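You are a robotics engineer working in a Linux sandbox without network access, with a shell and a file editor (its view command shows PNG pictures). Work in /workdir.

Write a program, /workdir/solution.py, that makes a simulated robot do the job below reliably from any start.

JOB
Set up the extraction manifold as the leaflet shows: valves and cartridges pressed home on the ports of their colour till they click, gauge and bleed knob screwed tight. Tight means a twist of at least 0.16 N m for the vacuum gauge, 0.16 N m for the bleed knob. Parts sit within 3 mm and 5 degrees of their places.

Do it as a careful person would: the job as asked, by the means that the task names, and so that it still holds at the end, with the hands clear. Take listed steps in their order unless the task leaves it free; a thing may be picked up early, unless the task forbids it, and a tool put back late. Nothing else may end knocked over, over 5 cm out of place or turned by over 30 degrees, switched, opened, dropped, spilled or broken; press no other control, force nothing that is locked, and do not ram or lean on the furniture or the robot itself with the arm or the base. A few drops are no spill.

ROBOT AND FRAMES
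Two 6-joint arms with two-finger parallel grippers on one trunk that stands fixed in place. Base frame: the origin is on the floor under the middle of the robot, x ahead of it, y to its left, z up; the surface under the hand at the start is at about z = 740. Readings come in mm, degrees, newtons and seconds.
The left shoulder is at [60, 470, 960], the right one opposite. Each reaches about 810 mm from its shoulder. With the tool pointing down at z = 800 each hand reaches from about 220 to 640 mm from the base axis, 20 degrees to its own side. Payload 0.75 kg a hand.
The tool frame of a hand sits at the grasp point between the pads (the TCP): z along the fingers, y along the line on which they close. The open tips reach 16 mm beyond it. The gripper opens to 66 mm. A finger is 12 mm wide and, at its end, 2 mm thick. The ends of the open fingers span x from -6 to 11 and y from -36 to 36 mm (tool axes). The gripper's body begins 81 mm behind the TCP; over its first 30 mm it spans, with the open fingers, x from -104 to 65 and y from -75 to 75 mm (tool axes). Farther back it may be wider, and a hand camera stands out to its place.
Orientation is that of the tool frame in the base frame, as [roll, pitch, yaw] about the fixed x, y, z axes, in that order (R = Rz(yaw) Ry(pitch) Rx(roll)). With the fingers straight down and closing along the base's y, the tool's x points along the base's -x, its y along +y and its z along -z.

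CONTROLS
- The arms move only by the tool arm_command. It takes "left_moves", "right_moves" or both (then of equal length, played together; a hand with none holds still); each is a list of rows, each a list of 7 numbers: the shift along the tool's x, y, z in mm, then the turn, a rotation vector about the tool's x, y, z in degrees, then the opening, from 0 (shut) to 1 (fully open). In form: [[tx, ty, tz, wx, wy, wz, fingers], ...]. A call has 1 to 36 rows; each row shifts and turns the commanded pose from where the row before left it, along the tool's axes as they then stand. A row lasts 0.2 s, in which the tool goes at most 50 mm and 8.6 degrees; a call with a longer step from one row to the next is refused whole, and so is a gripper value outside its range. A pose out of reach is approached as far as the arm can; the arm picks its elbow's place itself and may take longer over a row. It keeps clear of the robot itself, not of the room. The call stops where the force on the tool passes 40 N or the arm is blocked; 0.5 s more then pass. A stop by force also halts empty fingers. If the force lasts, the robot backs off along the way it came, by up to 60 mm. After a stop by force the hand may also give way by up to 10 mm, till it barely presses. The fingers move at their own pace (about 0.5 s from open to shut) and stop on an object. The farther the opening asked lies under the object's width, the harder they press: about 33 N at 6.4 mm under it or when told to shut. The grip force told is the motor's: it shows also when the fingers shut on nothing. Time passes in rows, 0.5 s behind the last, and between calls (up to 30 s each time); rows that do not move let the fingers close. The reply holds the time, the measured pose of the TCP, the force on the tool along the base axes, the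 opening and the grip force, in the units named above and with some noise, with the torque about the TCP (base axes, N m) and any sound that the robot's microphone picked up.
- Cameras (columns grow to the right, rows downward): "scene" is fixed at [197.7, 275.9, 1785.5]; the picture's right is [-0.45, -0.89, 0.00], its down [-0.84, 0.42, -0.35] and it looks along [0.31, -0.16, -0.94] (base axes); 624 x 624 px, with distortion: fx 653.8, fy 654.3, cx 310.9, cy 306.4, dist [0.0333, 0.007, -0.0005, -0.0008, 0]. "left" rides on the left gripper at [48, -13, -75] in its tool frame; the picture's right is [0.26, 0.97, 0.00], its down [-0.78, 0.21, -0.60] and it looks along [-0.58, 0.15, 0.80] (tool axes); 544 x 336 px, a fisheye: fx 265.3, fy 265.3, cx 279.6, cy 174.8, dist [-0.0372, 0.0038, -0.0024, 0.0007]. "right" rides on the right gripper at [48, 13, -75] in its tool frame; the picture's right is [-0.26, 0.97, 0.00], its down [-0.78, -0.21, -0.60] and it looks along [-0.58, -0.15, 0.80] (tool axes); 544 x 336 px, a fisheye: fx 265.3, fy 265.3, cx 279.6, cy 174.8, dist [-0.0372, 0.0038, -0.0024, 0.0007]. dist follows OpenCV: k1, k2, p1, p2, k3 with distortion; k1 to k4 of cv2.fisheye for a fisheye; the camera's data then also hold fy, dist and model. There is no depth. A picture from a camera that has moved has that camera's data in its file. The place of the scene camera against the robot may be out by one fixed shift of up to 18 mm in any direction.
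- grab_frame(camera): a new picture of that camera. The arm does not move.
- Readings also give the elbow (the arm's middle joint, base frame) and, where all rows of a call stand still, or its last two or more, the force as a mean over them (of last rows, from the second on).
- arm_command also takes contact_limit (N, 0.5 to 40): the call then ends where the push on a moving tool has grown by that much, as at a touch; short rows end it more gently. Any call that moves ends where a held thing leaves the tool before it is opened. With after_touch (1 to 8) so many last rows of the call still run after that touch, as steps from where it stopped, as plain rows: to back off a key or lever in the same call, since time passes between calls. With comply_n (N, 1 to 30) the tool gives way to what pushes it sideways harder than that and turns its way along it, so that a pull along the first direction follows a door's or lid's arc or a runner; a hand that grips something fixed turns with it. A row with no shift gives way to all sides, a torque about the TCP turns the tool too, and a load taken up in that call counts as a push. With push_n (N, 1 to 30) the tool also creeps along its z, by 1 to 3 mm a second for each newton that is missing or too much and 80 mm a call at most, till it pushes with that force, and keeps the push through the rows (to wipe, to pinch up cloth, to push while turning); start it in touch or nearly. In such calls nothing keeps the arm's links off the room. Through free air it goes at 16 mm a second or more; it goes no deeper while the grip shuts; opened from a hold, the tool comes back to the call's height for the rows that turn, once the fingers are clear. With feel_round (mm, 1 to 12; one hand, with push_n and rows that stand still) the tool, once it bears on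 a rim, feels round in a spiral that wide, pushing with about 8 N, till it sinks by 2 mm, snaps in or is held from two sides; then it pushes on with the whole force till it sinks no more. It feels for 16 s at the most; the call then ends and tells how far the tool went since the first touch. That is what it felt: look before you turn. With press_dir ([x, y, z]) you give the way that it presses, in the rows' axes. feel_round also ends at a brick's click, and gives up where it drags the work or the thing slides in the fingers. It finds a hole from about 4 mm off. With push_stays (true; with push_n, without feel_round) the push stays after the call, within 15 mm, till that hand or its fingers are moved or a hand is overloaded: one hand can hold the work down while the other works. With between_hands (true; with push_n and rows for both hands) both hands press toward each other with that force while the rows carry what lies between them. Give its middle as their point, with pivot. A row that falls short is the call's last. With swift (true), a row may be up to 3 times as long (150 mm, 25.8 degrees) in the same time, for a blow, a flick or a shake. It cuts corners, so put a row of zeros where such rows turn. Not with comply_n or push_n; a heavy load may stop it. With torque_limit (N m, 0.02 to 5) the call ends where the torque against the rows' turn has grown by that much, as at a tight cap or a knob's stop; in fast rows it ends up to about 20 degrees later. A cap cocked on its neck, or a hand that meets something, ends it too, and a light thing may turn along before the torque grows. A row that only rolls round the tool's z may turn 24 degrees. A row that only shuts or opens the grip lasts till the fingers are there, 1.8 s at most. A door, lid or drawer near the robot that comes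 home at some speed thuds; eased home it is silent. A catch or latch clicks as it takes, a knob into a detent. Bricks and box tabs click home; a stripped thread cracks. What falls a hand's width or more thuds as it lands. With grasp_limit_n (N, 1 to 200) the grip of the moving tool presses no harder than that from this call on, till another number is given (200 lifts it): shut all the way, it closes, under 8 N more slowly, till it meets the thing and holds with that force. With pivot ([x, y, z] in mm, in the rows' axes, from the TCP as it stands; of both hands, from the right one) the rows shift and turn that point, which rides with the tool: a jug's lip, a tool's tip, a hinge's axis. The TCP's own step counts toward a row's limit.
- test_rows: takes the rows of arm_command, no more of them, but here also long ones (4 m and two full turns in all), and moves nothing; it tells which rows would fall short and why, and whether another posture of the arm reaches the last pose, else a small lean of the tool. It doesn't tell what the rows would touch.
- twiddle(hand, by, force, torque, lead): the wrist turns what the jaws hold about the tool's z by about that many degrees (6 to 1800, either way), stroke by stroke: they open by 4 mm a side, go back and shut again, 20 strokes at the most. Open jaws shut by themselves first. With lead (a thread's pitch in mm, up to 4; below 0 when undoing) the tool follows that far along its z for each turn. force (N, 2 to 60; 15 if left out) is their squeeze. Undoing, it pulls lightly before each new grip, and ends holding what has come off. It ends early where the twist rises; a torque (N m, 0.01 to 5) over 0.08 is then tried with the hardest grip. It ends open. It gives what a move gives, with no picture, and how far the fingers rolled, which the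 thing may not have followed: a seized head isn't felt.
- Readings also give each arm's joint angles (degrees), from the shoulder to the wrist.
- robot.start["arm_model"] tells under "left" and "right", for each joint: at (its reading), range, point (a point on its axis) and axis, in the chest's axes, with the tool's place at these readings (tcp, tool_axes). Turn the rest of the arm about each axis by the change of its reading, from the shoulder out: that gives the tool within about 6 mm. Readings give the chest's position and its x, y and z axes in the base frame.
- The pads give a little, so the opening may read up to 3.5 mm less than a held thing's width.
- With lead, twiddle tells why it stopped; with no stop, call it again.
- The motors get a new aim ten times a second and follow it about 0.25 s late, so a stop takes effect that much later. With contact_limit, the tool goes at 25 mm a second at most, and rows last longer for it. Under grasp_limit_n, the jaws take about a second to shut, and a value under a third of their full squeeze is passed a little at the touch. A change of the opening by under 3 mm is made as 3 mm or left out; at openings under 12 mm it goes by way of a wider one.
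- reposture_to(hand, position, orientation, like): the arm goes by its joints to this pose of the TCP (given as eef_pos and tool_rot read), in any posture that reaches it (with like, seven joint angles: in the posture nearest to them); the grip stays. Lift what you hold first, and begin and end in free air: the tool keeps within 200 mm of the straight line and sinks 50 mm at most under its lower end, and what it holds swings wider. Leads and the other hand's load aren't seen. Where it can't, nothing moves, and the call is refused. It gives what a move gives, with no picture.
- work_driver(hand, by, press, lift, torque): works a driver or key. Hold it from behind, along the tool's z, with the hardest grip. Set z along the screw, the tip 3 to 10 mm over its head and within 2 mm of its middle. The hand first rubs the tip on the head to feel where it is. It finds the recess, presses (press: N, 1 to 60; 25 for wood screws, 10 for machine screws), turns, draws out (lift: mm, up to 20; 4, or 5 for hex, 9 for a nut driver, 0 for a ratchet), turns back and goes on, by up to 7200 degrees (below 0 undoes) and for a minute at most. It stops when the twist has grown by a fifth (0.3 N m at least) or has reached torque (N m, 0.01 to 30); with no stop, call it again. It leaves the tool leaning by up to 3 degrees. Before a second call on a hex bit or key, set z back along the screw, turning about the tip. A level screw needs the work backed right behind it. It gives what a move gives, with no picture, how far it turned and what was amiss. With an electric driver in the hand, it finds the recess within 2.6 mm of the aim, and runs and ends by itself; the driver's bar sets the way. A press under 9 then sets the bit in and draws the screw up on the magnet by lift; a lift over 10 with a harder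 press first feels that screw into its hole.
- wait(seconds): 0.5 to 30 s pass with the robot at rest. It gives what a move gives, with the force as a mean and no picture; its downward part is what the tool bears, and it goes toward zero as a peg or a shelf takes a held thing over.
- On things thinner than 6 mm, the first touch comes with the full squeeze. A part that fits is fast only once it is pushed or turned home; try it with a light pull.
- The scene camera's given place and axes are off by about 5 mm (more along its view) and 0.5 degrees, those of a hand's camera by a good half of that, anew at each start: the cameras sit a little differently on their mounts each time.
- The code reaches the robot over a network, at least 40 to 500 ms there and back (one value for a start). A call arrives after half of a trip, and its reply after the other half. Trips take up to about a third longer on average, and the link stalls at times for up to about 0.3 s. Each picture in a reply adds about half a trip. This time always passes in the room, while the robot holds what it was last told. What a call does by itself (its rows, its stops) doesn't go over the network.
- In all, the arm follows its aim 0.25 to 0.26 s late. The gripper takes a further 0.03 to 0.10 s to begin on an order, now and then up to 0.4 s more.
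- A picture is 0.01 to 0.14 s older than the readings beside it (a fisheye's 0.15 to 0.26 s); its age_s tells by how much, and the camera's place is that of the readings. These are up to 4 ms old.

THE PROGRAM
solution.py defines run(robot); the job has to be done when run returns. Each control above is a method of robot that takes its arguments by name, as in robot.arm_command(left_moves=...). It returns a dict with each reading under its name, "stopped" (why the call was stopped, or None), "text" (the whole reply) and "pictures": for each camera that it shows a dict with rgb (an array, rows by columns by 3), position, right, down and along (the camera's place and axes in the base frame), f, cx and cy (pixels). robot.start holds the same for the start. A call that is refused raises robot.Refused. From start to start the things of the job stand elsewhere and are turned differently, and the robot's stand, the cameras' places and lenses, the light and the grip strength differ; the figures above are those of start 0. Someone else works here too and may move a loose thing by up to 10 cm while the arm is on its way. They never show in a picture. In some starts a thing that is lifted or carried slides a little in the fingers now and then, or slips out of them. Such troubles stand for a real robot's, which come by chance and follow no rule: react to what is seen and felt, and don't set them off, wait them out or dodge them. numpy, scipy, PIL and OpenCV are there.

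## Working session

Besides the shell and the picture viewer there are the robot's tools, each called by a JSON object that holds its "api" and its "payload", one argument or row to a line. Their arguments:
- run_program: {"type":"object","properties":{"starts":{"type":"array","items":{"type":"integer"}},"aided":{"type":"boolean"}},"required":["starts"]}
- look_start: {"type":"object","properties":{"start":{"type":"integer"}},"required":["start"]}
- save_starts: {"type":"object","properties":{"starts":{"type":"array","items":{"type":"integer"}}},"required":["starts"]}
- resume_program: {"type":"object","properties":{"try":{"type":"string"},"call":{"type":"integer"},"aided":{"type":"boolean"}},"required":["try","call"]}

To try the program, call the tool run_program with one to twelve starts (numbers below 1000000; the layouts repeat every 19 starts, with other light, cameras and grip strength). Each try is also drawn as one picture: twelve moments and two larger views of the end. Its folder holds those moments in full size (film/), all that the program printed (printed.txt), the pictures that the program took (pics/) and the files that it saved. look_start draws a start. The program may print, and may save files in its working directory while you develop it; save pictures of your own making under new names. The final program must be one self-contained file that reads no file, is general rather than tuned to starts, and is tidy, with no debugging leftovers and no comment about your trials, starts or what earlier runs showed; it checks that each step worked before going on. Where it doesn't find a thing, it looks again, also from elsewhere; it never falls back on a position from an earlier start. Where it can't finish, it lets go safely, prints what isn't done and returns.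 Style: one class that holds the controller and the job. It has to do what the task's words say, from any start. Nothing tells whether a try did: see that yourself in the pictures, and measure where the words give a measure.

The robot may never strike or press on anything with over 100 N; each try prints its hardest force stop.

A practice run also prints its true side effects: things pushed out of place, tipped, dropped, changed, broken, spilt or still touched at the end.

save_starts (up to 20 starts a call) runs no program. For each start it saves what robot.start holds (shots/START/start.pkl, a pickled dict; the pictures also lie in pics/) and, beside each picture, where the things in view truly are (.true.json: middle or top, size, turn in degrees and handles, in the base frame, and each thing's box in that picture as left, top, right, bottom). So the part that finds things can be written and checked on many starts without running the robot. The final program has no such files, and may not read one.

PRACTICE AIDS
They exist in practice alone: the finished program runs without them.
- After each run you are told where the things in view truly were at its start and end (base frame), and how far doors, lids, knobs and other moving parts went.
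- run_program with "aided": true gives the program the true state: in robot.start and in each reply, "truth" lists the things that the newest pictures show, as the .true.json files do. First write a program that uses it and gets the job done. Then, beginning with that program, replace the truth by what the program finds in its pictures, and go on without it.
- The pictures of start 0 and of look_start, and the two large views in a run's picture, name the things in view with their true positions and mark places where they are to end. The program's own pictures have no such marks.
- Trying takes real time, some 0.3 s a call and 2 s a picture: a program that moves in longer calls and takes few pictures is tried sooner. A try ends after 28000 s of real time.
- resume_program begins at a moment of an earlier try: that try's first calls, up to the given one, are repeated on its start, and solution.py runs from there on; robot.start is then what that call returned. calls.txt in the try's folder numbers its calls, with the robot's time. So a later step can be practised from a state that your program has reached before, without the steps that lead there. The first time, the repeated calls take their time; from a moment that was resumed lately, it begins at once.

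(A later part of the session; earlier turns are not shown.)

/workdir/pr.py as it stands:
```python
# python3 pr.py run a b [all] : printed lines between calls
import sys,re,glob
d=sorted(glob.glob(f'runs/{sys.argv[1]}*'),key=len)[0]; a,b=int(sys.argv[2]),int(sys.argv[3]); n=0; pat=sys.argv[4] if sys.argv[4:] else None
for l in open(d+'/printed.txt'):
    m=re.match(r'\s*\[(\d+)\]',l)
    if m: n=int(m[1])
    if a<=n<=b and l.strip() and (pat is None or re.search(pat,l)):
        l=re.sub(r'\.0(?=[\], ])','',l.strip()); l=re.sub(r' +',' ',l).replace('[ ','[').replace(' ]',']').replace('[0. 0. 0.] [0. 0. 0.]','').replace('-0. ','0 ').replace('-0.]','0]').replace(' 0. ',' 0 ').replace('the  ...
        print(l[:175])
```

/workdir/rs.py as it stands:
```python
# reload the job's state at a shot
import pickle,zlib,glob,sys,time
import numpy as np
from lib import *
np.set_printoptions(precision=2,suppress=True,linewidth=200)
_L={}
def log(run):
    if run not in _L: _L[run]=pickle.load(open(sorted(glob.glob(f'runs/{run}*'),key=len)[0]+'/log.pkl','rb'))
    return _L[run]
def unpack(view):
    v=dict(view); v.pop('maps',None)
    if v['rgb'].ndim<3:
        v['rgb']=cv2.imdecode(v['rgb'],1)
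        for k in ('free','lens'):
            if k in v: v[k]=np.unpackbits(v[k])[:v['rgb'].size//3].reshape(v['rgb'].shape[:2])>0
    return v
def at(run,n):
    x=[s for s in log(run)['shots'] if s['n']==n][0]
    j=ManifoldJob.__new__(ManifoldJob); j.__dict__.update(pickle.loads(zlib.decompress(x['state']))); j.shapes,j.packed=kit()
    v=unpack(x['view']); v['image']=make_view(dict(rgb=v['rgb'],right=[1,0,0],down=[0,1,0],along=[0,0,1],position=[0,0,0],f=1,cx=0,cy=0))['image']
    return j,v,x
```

View /workdir/v/a.png

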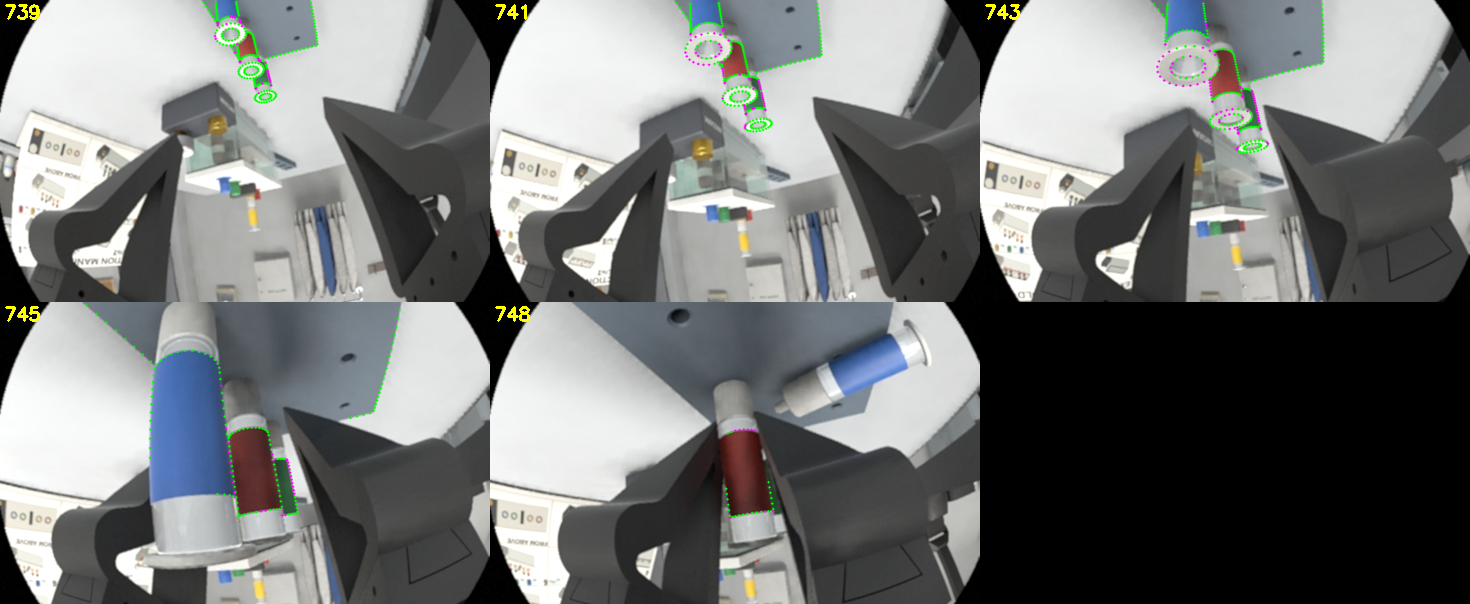

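```bash
cd /workdir && python3 pr.py 038_start14 357 420 "plan|lid|tank|Trouble|stopped" | cut -c1-170 | head -50; python3 - <<'E'
import rs,numpy as np
L=rs.log('038_start16'); last=None
for n,k,kw,r in L['calls']:
    if k!='grab_frame' and 235<n<400:
        t=[x['centre'][:2] for x in r.get('truth',[]) if 'knob' in x['name']]
        if t!=last: print(n,kw.get('grasp_limit_n'),r.get('right_eef_pos'),r.get('right_finger_gap'),r['right_contact_force'],r['right_wrist_torque'],t)
        last=t
E
grep -h "^knob firm\|^gauge firm" runs/038_*/printed.txt | cut -c1-140
```

```text
[357] right tank: ok 0.95/217/s3 0.95/216/s3 [-1.5 0.4 0.7] [0.3 0.3 0.5]
plan lid {'at': 31, 'higher': 5, 'width': 13.5, 'weight': 4.3, 'lean': 48, 'spare': 12, 'hover': 14, 'entry': 4.5, 'push': 0, 'from': 90, 'to': 0.6, 'ease': 6, 'score': 8
[362] left tank: ok 0.93/196/s3 0.93/197/s2 [1.5 1.3 0.3] [0.2 0.1 -0.3]
[364] left tank: ok 0.90/209/s2 0.90/208/s1 [0 0 0.4] [0.1 0.2 0.]
[366] left tank: ok 0.98/163/s1 [-0.3 0.6 -0.3] [0.1 0.1 0.]
[368] left lid: ok 0.92/227/s1 0.92/227/s1 [0.5 0.5 -0.8] [0.1 0 0.2]
[370] left lid: ok 0.90/219/s1 0.91/220/s0 [0.1 0.4 -0.2] [0. 0 0.1]
[372] left lid: ok 0.90/234/s0 0.90/233/s0 [-0.2 -0.1 0] [0. 0 0.]
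[374] left lid: ok 0.81/199/s0 0.83/204/s0 [-0.1 -0.1 -0.1] [0 0 0]
[379] left lid: ok 0.86/212/s4 0.88/216/s2 [1. -0.1 -0.3] [-0.1 -0.1 0.1] true [755, 362, 760] yaw -115 tilt 0 z [740, 780] e-t [0.3 8.7 0.5]
[381] left lid: ok 0.85/211/s1 0.85/209/s0 [0.2 0 0] [0. -0.1 -0.1] true [749, 363, 762] yaw -115 tilt 2 z [740, 784] e-t [0. 8.7 0.1]
[384] left lid: ok 0.85/208/s1 0.85/208/s0 [0.1 0.1 0] [0.1 -0.1 -0.1] true [507, 70, 944] yaw -90 tilt 1 z [923, 965] e-t [2.6 5.9 -0.2]
[384] left tank: ok 1.00/28/s0 [0.3 0.7 0.2] [0.1 0 0]
[386] left lid: ok 0.85/209/s0 0.85/210/s0 [0.1 0 0] [0. 0 0] true [535, 69, 882] yaw -90 tilt 0 z [861, 902] e-t [2.6 6.5 -0.8]
[386] left tank: ok 0.97/37/s0 [0.1 0.2 0.3] [0. 0 0.]
[388] left lid: ok 0.85/209/s0 0.85/210/s0 [0. 0 0] [0. 0 0] true [534, 70, 874] yaw -90 tilt 0 z [854, 895] e-t [2.9 6.3 -0.6]
[388] left tank: ok 1.00/39/s0 [0.1 0.1 0.] [0. 0 0.]
[395] left lid: ok 0.83/206/s0 0.84/207/s0 [0. 0 0] [0. 0 0] true [535, 69, 866] yaw -91 tilt 0 z [846, 887] e-t [2.3 5.6 -0.3]
[395] left tank: ok 1.00/20/s0 [0 0 0.] [0. 0 0]
[397] left lid: ok 0.83/204/s0 0.83/205/s0 [0. 0 0.] [0. 0 0] true [533, 71, 867] yaw -90 tilt 0 z [846, 887] e-t [2.7 5.7 -0.8]
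[397] left tank: ok 1.00/20/s0 [0.1 0 0.1] [0. 0 0]
[406] left lid: ok 0.83/206/s0 0.83/206/s0 [0. 0 0] [0. 0 0] true [534, 70, 868] yaw -91 tilt 1 z [847, 890] e-t [2.1 5.9 -0.7]
[406] left tank: ok 0.96/24/s0 0.96/24/s0 [0 0 -0.1] [0 0 0]
[408] left lid: ok 0.84/207/s0 0.83/206/s0 [0 0 0.] [0. 0 0] true [534, 71, 868] yaw -90 tilt 1 z [847, 890] e-t [2.4 6.3 -0.4]
[408] left tank: ok 0.95/21/s0 0.95/21/s0 [0. 0 0.] [0 0 0.]
[419] left lid: ok 0.83/204/s0 0.84/207/s0 [0. 0 0] [0. 0 0] true [536, 69, 869] yaw -91 tilt 1 z [848, 891] e-t [2.6 6.5 -0.8]
[419] left tank: ok 0.97/39/s0 [-0.1 0.2 -0.1] [0. 0 0.]
236 12 [500.5, -73.2, 820.0] 25.4 [-10.0, -11.7, 2.5] [0.27, -0.02, 0.08] [[501.0, -74.0]]
243 12 [500.0, -73.5, 819.6] 25.4 [-1.6, -6.3, 0.1] [0.31, -0.19, 0.05] [[500.0, -74.0]]
246 12 [498.8, -73.4, 818.7] 25.4 [-0.1, -6.8, -0.2] [0.33, -0.13, 0.06] [[499.0, -74.0]]
251 12 [497.7, -73.4, 818.0] 25.3 [0.0, -5.7, 0.0] [0.31, -0.21, 0.05] [[498.0, -74.0]]
254 12 [496.5, -73.7, 817.7] 25.3 [-1.6, -8.6, 0.7] [0.3, -0.12, 0.1] [[497.0, -74.0]]
257 12 [495.9, -73.7, 816.3] 25.3 [-1.3, -6.7, 0.1] [0.28, -0.16, 0.08] [[496.0, -74.0]]
261 12 [494.4, -73.5, 816.2] 25.3 [-1.3, -8.0, 0.5] [0.31, -0.16, 0.09] [[494.0, -74.0]]
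264 12 [494.0, -73.1, 815.8] 25.4 [-2.9, -8.5, 0.1] [0.32, -0.13, 0.09] [[493.0, -74.0]]
267 12 [491.9, -73.5, 814.7] 25.3 [-2.8, -8.8, 0.5] [0.34, -0.12, 0.12] [[492.0, -74.0]]
269 12 [491.2, -73.5, 814.4] 25.4 [-5.3, -11.0, 1.8] [0.22, -0.05, 0.17] [[491.0, -74.0]]
271 200 [488.6, -74.3, 811.9] 25.0 [-5.0, -11.4, 1.2] [0.35, 0.01, 0.27] [[490.0, -74.0]]
273 200 [489.3, -73.0, 812.4] 25.1 [-6.0, -11.2, 2.2] [0.25, -0.04, 0.23] [[489.0, -74.0]]
332 12 [550.3, -79.0, 826.2] 42.8 [-8.4, -9.4, 1.7] [0.39, -0.05, 0.07] [[488.0, -74.0]]
339 12 [550.0, -79.1, 825.2] 42.8 [-4.5, -7.3, 0.8] [0.25, -0.04, 0.11] [[487.0, -74.0]]
342 12 [549.0, -79.2, 825.2] 43.4 [-7.5, -10.4, 2.3] [0.3, -0.05, 0.25] [[486.0, -74.0]]
344 25 [547.3, -79.6, 824.6] 43.0 [-5.0, -11.4, 1.0] [0.27, 0.01, 0.57] [[485.0, -74.0]]
345 25 [546.9, -79.5, 824.8] 43.0 [-6.0, -9.3, 2.6] [0.27, 0.09, 0.56] [[485.0, -73.0]]
346 25 [547.2, -79.0, 824.7] 43.0 [-7.1, -11.5, 2.2] [0.22, -0.02, 0.55] [[484.0, -73.0]]
knob firm [0.49, 0.37, 0.36] true [500.0, -74.0, 800.0] yaw -98.0 tilt 0 z [790.0, 809.0] est-true [ 0.7  5.3 -0.9]
gauge firm [0.06, 0.04, 0.03, -0.02, 0.03, 0.04, 0.04, 0.22, 0.28] true [567.0, -74.0, 807.0] yaw -29.0 tilt 0 z [790.0, 823.0] est-true [-0
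knob firm [0.12, 0.05, 0.18, 0.22] true [502.0, -74.0, 800.0] yaw -91.0 tilt 0 z [790.0, 809.0] est-true [ 2.6  7.1 -0.9]
gauge firm [0.04, 0.28, 0.27] true [567.0, -74.0, 807.0] yaw -97.0 tilt 0 z [790.0, 823.0] est-true [ 3.2  6.2 -0. ]
knob firm [0.38, 0.41, 0.41] true [501.0, -74.0, 800.0] yaw -55.0 tilt 0 z [790.0, 809.0] est-true [-3.5  1.3 -1.4]
gauge firm [0.06, 0.04, 0.06, 0.06, 0.44, 0.46] true [566.0, -74.0, 807.0] yaw -126.0 tilt 0 z [790.0, 823.0] est-true [-3.6  1.1 -0.8]
knob firm [0.2, 0.18, 0.16] true [489.0, -74.0, 800.0] yaw -84.0 tilt 0 z [790.0, 809.0] est-true [ 1.1 -3.  -0.8]
gauge firm [0.5, 0.49, 0.48] true [550.0, -78.0, 807.0] yaw -105.0 tilt 0 z [790.0, 823.0] est-true [ 0.5 -3.9 -0.1]
knob firm [0.15, 0.23, 0.27] true [502.0, -74.0, 800.0] yaw -67.0 tilt 0 z [790.0, 809.0] est-true [-1.5  0.5 -0.8]
gauge firm [0.0, 0.03, -0.02, 0.1, 0.36, 0.28] true [568.0, -74.0, 807.0] yaw 34.0 tilt 0 z [790.0, 823.0] est-true [-1.5 -0.2 -0.2]
knob firm [0.14, 0.16, 0.16, 0.14, 0.19, 0.12, 0.17] true [502.0, -75.0, 800.0] yaw -130.0 tilt 0 z [790.0, 809.0] est-true [ 1.5 -2.6 -1.1]
gauge firm [0.02, 0.0, 0.03, 0.19, 0.69] true [567.0, -75.0, 807.0] yaw -85.0 tilt 0 z [790.0, 823.0] est-true [ 0.3 -4.  -0.8]
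knob firm [0.0, 0.24, 0.19] true [502.0, -74.0, 800.0] yaw -152.0 tilt 0 z [790.0, 809.0] est-true [ 2.5  3.3 -0.8]
gauge firm [0.03, 0.06, 0.05, 0.08, 0.04, 0.03, 0.58, 0.53] true [568.0, -74.0, 807.0] yaw -61.0 tilt 0 z [790.0, 823.0] est-true [ 2.6  3.4
knob firm [0.44, 0.44, 0.44] true [501.0, -73.0, 800.0] yaw -103.0 tilt 0 z [790.0, 809.0] est-true [-6.6 -0.  -1.5]
gauge firm [0.02, 0.05, 0.53, 0.53] true [567.0, -73.0, 807.0] yaw -109.0 tilt 0 z [790.0, 823.0] est-true [-8.4 -1.  -0.2]
```

```bash
cd /workdir && wc -l p_*.py d_dev.py build.py xall.py && cat build.py p_run.py xall.py d_dev.py
```

```text
   84 p_cam.py
  232 p_core.py
  223 p_fit.py
  145 p_geom.py
   87 p_hand.py
  482 p_job.py
  200 p_move.py
    4 p_run.py
  116 p_things.py
   69 d_dev.py
    9 build.py
    8 xall.py
 1659 total
import sys,re
parts=['p_geom','p_cam','p_fit','p_hand','p_things','p_core','p_move','p_job']
src=''.join(open(p+'.py').read() for p in parts)
open('lib.py','w').write(src)
def piece(p):
    if p=='final': return open('p_run.py').read()
    if p.endswith('.txt'): return f'\nSTATE="{open(p).read()}"\n'
    return open(p).read()
if len(sys.argv)>1: open('solution.py','w').write(src+('' if 'final' in sys.argv else '\nSTATE=None\n'+open('d_dev.py').read())+''.join(piece(p) for p in sys.argv[1:]))


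def run(robot):
    ManifoldJob(robot).work()
def job(j):
    if not STATE: j.survey(); j.k=0; j.mark('surveyed')
    for text,*action in j.steps()[j.k:globals().get('LAST',99)]:
        if not j.attempt(*action): print('Trouble: GAVE UP'); break
        j.k+=1; j.mark(text)
    j.leave(); print('UNSURE',j.unsure)
    j.snap('scene')
def run(robot): guarded(robot,job,STATE)

import pickle, base64, time, zlib
np.set_printoptions(precision=1,suppress=True,linewidth=200)
def overlay(view,items,scale=2):
    im=cv2.resize((255*(view['rgb']/255.)**.8).astype(np.uint8),None,fx=scale,fy=scale,interpolation=cv2.INTER_CUBIC)
    for model,pose in items:
        t,px,n=draw_outline(view,model,pose)
        if not len(t): continue
        miss,found=find_edges(view,px,n,t[:,15:],1.5)
        for p,m,f in zip(px,miss,found):
            cv2.circle(im,tuple(np.rint(((p+.5)*scale-.5)*16).astype(int)),16,(0,255,0) if f and abs(m)<1 else (255,0,255),-1,cv2.LINE_AA,4)
    return im
class Spy:
    def __init__(s,robot): s.r=robot; s.n=0; s.start=robot.start; s.Refused=robot.Refused; s.truth=robot.start.get('truth'); s.calls=[]
    def __getattr__(s,k):
        def f(**kw):
            r=getattr(s.r,k)(**kw); s.n+=1
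            if r.get('truth'): s.truth=r['truth']
            s.calls.append((s.n,k,kw,{a:b for a,b in r.items() if a!='pictures'}))
            if k!='grab_frame':
                ex=[l for l in r['text'].split('\n') if l and not l.startswith(('left_','right_','time','chest','left joints','right joints','stops so far','stopped in'))]
                if ex or r['stopped']: print(f'   [{s.n}] t={r["time"]} stopped={r["stopped"]}',ex)
            return r
        return f
TN={'vial':'amber vial','rack':'vial rack','lid':'manifold lid','valve':'flow valve','cartridge':'extraction cartridge','gauge':'vacuum gauge','knob':'bleed knob','tank':'glass vacuum tank'}
class Dev(ManifoldJob):
    def __init__(s,robot,state=None):
        robot=Spy(robot); s.shots=[]
        if state:
            s.__dict__.update(pickle.loads(zlib.decompress(base64.b64decode(state)))); s.robot=robot; robot.n=s.n0; [s.__dict__.setdefault(k,v) for k,v in dict(holds={},lost=set(),unsure=[],barred={},clicks=0).items()]; s.shapes,s.packed=kit()
            for a in s.arms.values(): a.setdefault('bias',np.zeros(6)); p=a['chain']['points']; a['chain']['links']=(np.linalg.norm(p[2]-p[1]),np.linalg.norm(p[4]-p[2]))
            if 'left_eef_pos' in robot.start: s.take_in(robot.start)
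        else: ManifoldJob.__init__(s,robot)
    def state(s):
        d={k:v for k,v in s.__dict__.items() if k not in('robot','shots','shapes','packed','view')}; d['now']={k:v for k,v in s.now.items() if k!='pictures'}; d['n0']=s.robot.n; return d
    def mark(s,tag):
        open(f'state_{s.robot.n}.txt','w').write(base64.b64encode(zlib.compress(pickle.dumps(s.state()))).decode()); print(f'== MARK {tag} call {s.robot.n} t={s.now["time"]}')
    def snap(s,camera):
        v=ManifoldJob.snap(s,camera); s.shots.append(dict(n=s.robot.n,view={k:(cv2.imencode('.png',x)[1] if k=='rgb' else np.packbits(x) if k in('free','lens') else x) for k,x in v.items() if k!='image'},state=zlib.compress(pickle.dumps(s.state())),truth=s.robot.truth,items=[])); return v
    def true(s,name):
        k=[v for a,v in TN.items() if a in name]; T=[t for t in s.robot.truth or [] if k and t['name']==k[0]]
        if not T: return ''
        c=carry(s.pose(name),UP*height_of(s.shapes[name])/2); t=min(T,key=lambda t:np.linalg.norm(c-t['centre']))
        return f"true {t['centre']} yaw {t['yaw']} tilt {t['tilt']} z {t['foot_top_z']} est-true {c-t['centre']}"
    def measure(s,view,name,least=0.6,model=None,leeway=None):
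        global locate
        got=[]; keep=locate
        def spy(*a):
            got.append(keep(*a)); return got[-1]
        model=model or s.outline(view,name); locate=spy; cam=view['camera']; a=inverse(s.pose(cam))@s.pose(name); c0=s.pose(cam)
        ok=ManifoldJob.measure(s,view,name,least,model,leeway); locate=keep; f=got[-1]
        b=inverse(s.pose(cam))@s.pose(name); d=gap_between(c0@a,c0@b)
        print(f"  [{s.robot.n}] {cam[:5]} {name}: {'ok' if ok else 'FAIL'}",*[f and f"{f['share']:.2f}/{f['count']}/s{f['surprise']:.0f}" for f in got],d[:3],np.degrees(d[3:]), s.true(name) if name in s.shapes and (s.nodes[name]['parent'] in HANDS or not ok) else '')
        s.shots[-1]['items'].append((name,model,b if ok or not f else inverse(c0)@f['pose'],ok,view['free']))
        return ok
    def plan(s,*a):
        h=ManifoldJob.plan(s,*a); print('plan',a[1],{k:round(float(v),1) for k,v in h.items()}); return h
    def tell(s,tag,hand,goal=None):
        p=s.pose(hand); n=s.held(hand)
        print(f"[{s.robot.n}] {tag}: t={s.now['time']} pinch",carry(p,PINCH),'miss',None if goal is None else carry(goal,PINCH)-carry(p,PINCH),'F',s.now.get(hand+'_mean force',s.now[hand+'_contact_force']),'T',s.now[hand+'_wrist_torque'],'gap',s.gap(hand),s.now[hand+'_grasp_force'])
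    def done(s):
        for x in s.shots: x['items']=[(a,b,c,d,np.packbits(e)) for a,b,c,d,e in x['items']]
        pickle.dump(dict(shots=s.shots,calls=s.robot.calls),open('log.pkl','wb'))
def guarded(robot,f,state=None):
    j=Dev(robot,state)
    try: f(j)
    except Exception:
        import traceback; print(traceback.format_exc()[-900:])
    j.mark('end'); j.done(); print('\n'*3000)
```

```bash
cd /workdir && cat p_geom.py p_cam.py p_hand.py
```

```text
import functools
import itertools

import cv2
import numpy as np
from scipy.spatial.transform import Rotation

UP = np.array([0.0, 0.0, 1.0])
TABLE = 740.0


# ---------------------------------------------------------------- poses (4 x 4, mm)

def unit(v):
    v = np.asarray(v, float)
    return v / np.maximum(np.linalg.norm(v, axis=-1, keepdims=True), 1e-12)


def frame(place=(0, 0, 0), axes=np.eye(3)):
    pose = np.eye(4)
    pose[:3, :3], pose[:3, 3] = axes, place
    return pose


def turn(vector):
    return cv2.Rodrigues(np.asarray(vector, float))[0]


def turn_of(axes):
    return Rotation.from_matrix(axes[:3, :3]).as_rotvec()


def upright(place, yaw=0.0):
    return frame(place, turn(UP * np.radians(yaw)))


def yaw_of(pose):
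    return float(np.degrees(np.arctan2(pose[1, 0], pose[0, 0])))


def wrap(angle, period=360.0):
    return (angle + period / 2) % period - period / 2


def inverse(pose):
    return frame(-pose[:3, :3].T @ pose[:3, 3], pose[:3, :3].T)


def carry(pose, points):
    return np.asarray(points, float) @ pose[:3, :3].T + pose[:3, 3]


def shifted(pose, by):
    return frame(by) @ pose


def twisted(pose, twist, about):
    """The pose shifted by twist[:3] and turned by twist[3:] round a point."""
    axes = turn(twist[3:])
    return frame(about + twist[:3] - axes @ about, axes) @ pose


def gap_between(a, b):
    """The twist that takes pose a to pose b, round a's origin."""
    return np.r_[b[:3, 3] - a[:3, 3], turn_of(b[:3, :3] @ a[:3, :3].T)]


def nudged(pose, twist):
    """The pose moved by a twist given in its own axes."""
    return pose @ frame(twist[:3], turn(twist[3:]))


def lever(a, b):
    """Takes a twist round pose a's origin to the same twist round pose b's origin."""
    matrix = np.eye(6)
    matrix[:3, 3:] = np.cross(np.eye(3), b[:3, 3] - a[:3, 3]).T
    return matrix


def spin(pose):
    """Takes a twist in the pose's own axes to the outer axes."""
    return np.kron(np.eye(2), pose[:3, :3])


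def blend(a, b, share):
    return twisted(a, gap_between(a, b) * share, a[:3, 3])


def tool_pose(place, heading, lean):
    """A tool with a level closing line that leans from straight down toward a heading."""
    heading, lean = np.radians([heading, lean])
    z = np.array([np.sin(lean) * np.cos(heading), np.sin(lean) * np.sin(heading), -np.cos(lean)])
    y = np.array([-np.sin(heading), np.cos(heading), 0.0])
    return frame(place, np.stack([np.cross(y, z), y, z], 1))


def heading_of(tool):
    return float(np.degrees(np.arctan2(-tool[0, 1], tool[1, 1])))


def square_up(axes):
    u, _, v = np.linalg.svd(np.asarray(axes, float))
    return u @ v


def doubt(shift, turn_degrees):
    """Covariance of a twist with independent shifts (mm) and turns."""
    return np.diag(np.r_[np.broadcast_to(shift, 3), np.radians(np.broadcast_to(turn_degrees, 3))] ** 2 + 1e-12)


# ---------------------------------------------------------------- an arm's joints (radians)

def make_chain(model, chest):
    real = [0, 1, 3, 4, 5, 6]
    points = carry(chest, np.array(model["point"])[real])
    tool = chest @ frame(model["tcp"], square_up(np.array(model["tool_axes"]).T))
    return {"real": real, "at": np.radians(model["at"])[real], "range": np.radians(model["range"])[real],
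            "points": points, "axes": unit(np.array(model["axis"])[real]) @ chest[:3, :3].T, "tool": tool,
            "shoulder": points[1], "wrist": carry(inverse(tool), points[4]),
            "links": (np.linalg.norm(points[2] - points[1]), np.linalg.norm(points[4] - points[2]))}


def forward(chain, joints):
    """The tool's pose and its twist for a turn of each joint."""
    pose, axes, points = np.eye(4), [], []
    for axis, point, angle in zip(chain["axes"], chain["points"], joints - chain["at"]):
        axes.append(pose[:3, :3] @ axis)
        points.append(carry(pose, point))
        swing = turn(axis * angle)
        pose = pose @ frame(point - swing @ point, swing)
    pose = pose @ chain["tool"]
    return pose, np.vstack([np.cross(axes, pose[:3, 3] - np.array(points)).T, np.transpose(axes)])


def backward(chain, goal, joints):
    """The joints for a pose, nearest to the given ones."""
    scale = np.array([1, 1, 1, 150, 150, 150.0])
    for _ in range(40):
        pose, rates = forward(chain, joints)
        miss, rates = gap_between(pose, goal) * scale, rates * scale[:, None]
        if np.abs(miss).max() < 2e-3:
            break
        step = np.linalg.solve(rates.T @ rates + 4 * np.eye(6), rates.T @ miss)
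        joints = joints + step / max(1.0, np.abs(step).max() / 0.3)
    return joints


# ---------------------------------------------------------------- pictures

def make_view(picture):
    """A picture made ready for measuring: lens, given pose and colours without cast, stronger in the shade."""
    rgb = picture["rgb"].astype(np.float32)
    light = rgb.mean(2)
    plain = (light > np.percentile(light, 60)) & (np.ptp(rgb, axis=2) < 0.35 * light) & (light < 250)
    grey = np.median(rgb[plain], 0) if plain.sum() > 500 else rgb.mean((0, 1)) + 1
    axes = square_up(np.stack([picture["right"], picture["down"], picture["along"]], 1))
    image = rgb / grey.astype(np.float32)
    level = image.mean(2, keepdims=True)
    return {"image": level + (image - level) * 0.6 / level.clip(0.3, 0.6), "rgb": picture["rgb"],
            "pose": frame(picture["position"], axes), "fisheye": picture.get("model") == "fisheye",
            "f": np.array([picture["f"], picture.get("fy", picture["f"])]),
            "centre": np.array([picture["cx"], picture["cy"]]),
            "dist": np.array(picture.get("dist", np.zeros(5)), float),
            "free": np.ones(light.shape, bool)}


def lit_area(rgb):
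    """The part of a picture that the lens fills."""
    mask = np.zeros(rgb.shape[:2], np.uint8)
    cv2.fillConvexPoly(mask, cv2.convexHull(cv2.findNonZero(np.uint8(cv2.blur(rgb.max(2), (5, 5)) > 12))), 1)
    return cv2.erode(mask, np.ones((7, 7), np.uint8)) > 0


def project(view, points):
    """Pixels of points given in the camera's frame."""
    xy, z, k = points[..., :2], points[..., 2:], view["dist"]
    if view["fisheye"]:
        r = np.maximum(np.linalg.norm(xy, axis=-1, keepdims=True), 1e-9)
        a = np.arctan2(r, z)
        a2 = np.minimum(a * a, 2.5)
        flat = xy / r * a * (1 + a2 * (k[0] + a2 * (k[1] + a2 * (k[2] + a2 * k[3]))))
    else:
        p = xy / np.maximum(z, 1e-3)
        x, y = p[..., 0], p[..., 1]
        r2 = np.minimum(x * x + y * y, 3.0)
        flat = p * (1 + r2 * (k[0] + r2 * (k[1] + r2 * k[4])))[..., None] + np.stack(
            [2 * k[2] * x * y + k[3] * (r2 + 2 * x * x), k[2] * (r2 + 2 * y * y) + 2 * k[3] * x * y], -1)
    return flat * view["f"] + view["centre"]


def sight(view, pixels):
    """Unit rays, in the camera's frame, through pixels."""
    flat = (np.asarray(pixels, float) - view["centre"]) / view["f"]
    guess = flat.copy()
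    for _ in range(8):
        if view["fisheye"]:
            a = np.maximum(np.linalg.norm(guess, axis=-1, keepdims=True), 1e-9)
            rays = np.concatenate([guess / a * np.sin(a), np.cos(a)], -1)
        else:
            rays = unit(np.concatenate([guess, np.ones_like(guess[..., :1])], -1))
        guess += flat - (project(view, rays) - view["centre"]) / view["f"]
    return rays


def sample(image, pixels):
    shape = pixels.shape[:-1]
    flat = pixels.reshape(-1, 2).astype(np.float32)
    grid = np.zeros((-(-max(len(flat), 1) // 1024) * 1024, 2), np.float32)
    grid[:len(flat)] = flat
    values = cv2.remap(image, grid.reshape(-1, 1024, 2), None, cv2.INTER_LINEAR, borderMode=cv2.BORDER_REPLICATE)
    return values.reshape(len(grid), -1)[:len(flat)].reshape(shape + image.shape[2:])


def is_free(view, pixels):
    rows, columns = view["free"].shape
    u, v = np.rint(pixels[..., 0]).astype(int), np.rint(pixels[..., 1]).astype(int)
    inside = (u > 1) & (u < columns - 2) & (v > 1) & (v < rows - 2)
    return inside & view["free"][np.clip(v, 0, rows - 1), np.clip(u, 0, columns - 1)]


def plumb_view(view, spot, size=340, scale=1.3):
    """The part of a picture round a spot, as a plain camera in the same place would show it that looks straight down."""
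    pose = frame(view["pose"][:3, 3], np.diag([1.0, -1.0, -1.0]))
    x, y, z = carry(inverse(pose), spot)
    centre = size / 2 - np.array([x, y]) / scale
    rays = np.dstack([*((np.indices((size, size))[::-1].T - centre) * scale).T, np.full((size, size), z)])
    pixels = project(view, rays @ pose[:3, :3].T @ view["pose"][:3, :3])
    return {"image": sample(view["image"], pixels), "free": is_free(view, pixels), "pose": pose, "fisheye": False,
            "f": np.full(2, z / scale), "centre": centre, "dist": np.zeros(5)}


# ---------------------------------------------------------------- the gripper (tool frame; y counts outward from a pad)

FULL_GAP = 66.0
PINCH = np.array([3.5, 0.0, 11.0])
FINGER = [[(0.5, 0, 17), (8.7, 0, 17), (0.5, 2.7, 17), (8.2, 2.7, 17), (-20.2, 5.1, -36), (20, 4.5, -30),
           (15, 16, -15), (-14, 19, -25), (18, 20, -30)],
          [(-20.2, 5.1, -36), (20, 4.5, -30), (18, 20, -30), (-14, 19, -25), (-33, 8, -56), (30, 6, -46),
           (30, 24, -47), (-33, 26, -56), (32, 7, -55), (32, 25, -56), (26, 5, -39), (26, 22, -41)],
          [(x, y, z) for x in (-21, 21) for y in (6, 32) for z in (-56, -81)]]
BODY = [(-30, 30, -75, 75, -125, -81), (-104, -30, -26, 26, -135, -81), (35, 68, -30, 30, -100, -66),
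        (-38, 38, -38, 38, -215, -125)]
HOUSING = {"boxes": BODY, "drums": [], "glass": []}


def finger_points(points, side, gap):
    return (np.array(points, float) + [0, gap / 2, 0]) * [1, side, 1]


def finger_outline(gap):
    edges = []
    for side in (1, -1):
        a, b, c, d, e, f = finger_points([(8.69, 0.1, 17), (0.49, 0.1, 17), (-2.53, 0.33, 14), (-20.16, 5.1, -36),
                                          (8.64, 2.64, 15), (14.49, 15.13, -14)], side, gap)
        inner, front = np.array([0, -side, 0.1]), np.array([1, 0, -1.0])
        edges += [stroke(a, b, [0, -side, 1], inner, inner, DARK, 1.5),
                  stroke(c, d, [-1, -side, 0], inner, inner, DARK, 2.5),
                  stroke(e, f, [1, side, 1], front, front, DARK, 2.0)]
    return shape(edges)


def blank_out(view, points, margin=2):
    """Takes the convex hull of points (camera frame) out of the view's usable area."""
    mask = np.zeros(view["free"].shape, np.uint8)
    hull = cv2.convexHull(np.rint(project(view, points).clip(-2000, 2000)).astype(np.int32))
    cv2.fillConvexPoly(mask, hull, 1)
    cv2.polylines(mask, [hull], True, 1, 2 * margin + 1)
    view["free"] = view["free"] & (mask == 0)
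    view.pop("maps", None)


def hull_points(corners, pitch):
    """Points along all lines between the corners."""
    corners = np.array(corners, float)
    lines = [np.linspace(a, b, 2 + int(np.linalg.norm(b - a) / pitch)) for a, b in itertools.combinations(corners, 2)]
    points = np.vstack(lines)
    return points[np.unique(np.rint(points / pitch), axis=0, return_index=True)[1]]


def box_corners(box):
    return list(itertools.product(box[0:2], box[2:4], box[4:6]))


FINGER_CLOUD = np.vstack([np.vstack([piece, hull_points(piece, pitch)]) for piece, pitch in zip(FINGER, (5, 10, 14))])
BODY_CLOUD = np.vstack([np.vstack([box_corners(box), hull_points(box_corners(box), 22)]) for box in BODY])


def hand_points(gap):
    return np.vstack([finger_points(FINGER_CLOUD, 1, gap), finger_points(FINGER_CLOUD, -1, gap), BODY_CLOUD])


def distance_to(model, points):
    """The least distance from points (in the model's frame) to its solids; below zero inside."""
    beyond = [np.abs(points - np.reshape(box, (3, 2)).mean(1)) - np.diff(np.reshape(box, (3, 2)))[:, 0] / 2
              for box in model["boxes"] + model["glass"]]
    beyond += [np.stack([np.hypot(points[:, 0] - x, points[:, 1] - y) - radius,
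                         np.abs(points[:, 2] - (z0 + z1) / 2) - (z1 - z0) / 2], 1) for x, y, radius, z0, z1 in model["drums"]]
    return min((np.linalg.norm(out.clip(0), axis=1) + np.minimum(out.max(1), 0)).min() for out in beyond)


def tips_of(model):
    """Points on a thing that could poke between the hand's points."""
    return np.vstack([model["edges"][::2, :3], *[(x, y, top) for x, y, _, _, top in model["drums"]]])


def height_of(model):
    return max(solid[-1] for solid in model["boxes"] + model["drums"] + model["glass"])


def pinch_pose(point, heading, lean):
    return tool_pose(point, heading, lean) @ frame(-PINCH)


def backed_off(goal, height):
    """A pose that much higher, from which the hand's camera sees what the goal pinches."""
    return shifted(goal, UP * height - np.append(goal[:2, 2], 0) / -goal[2, 2] * max(height - 35, 0))
```

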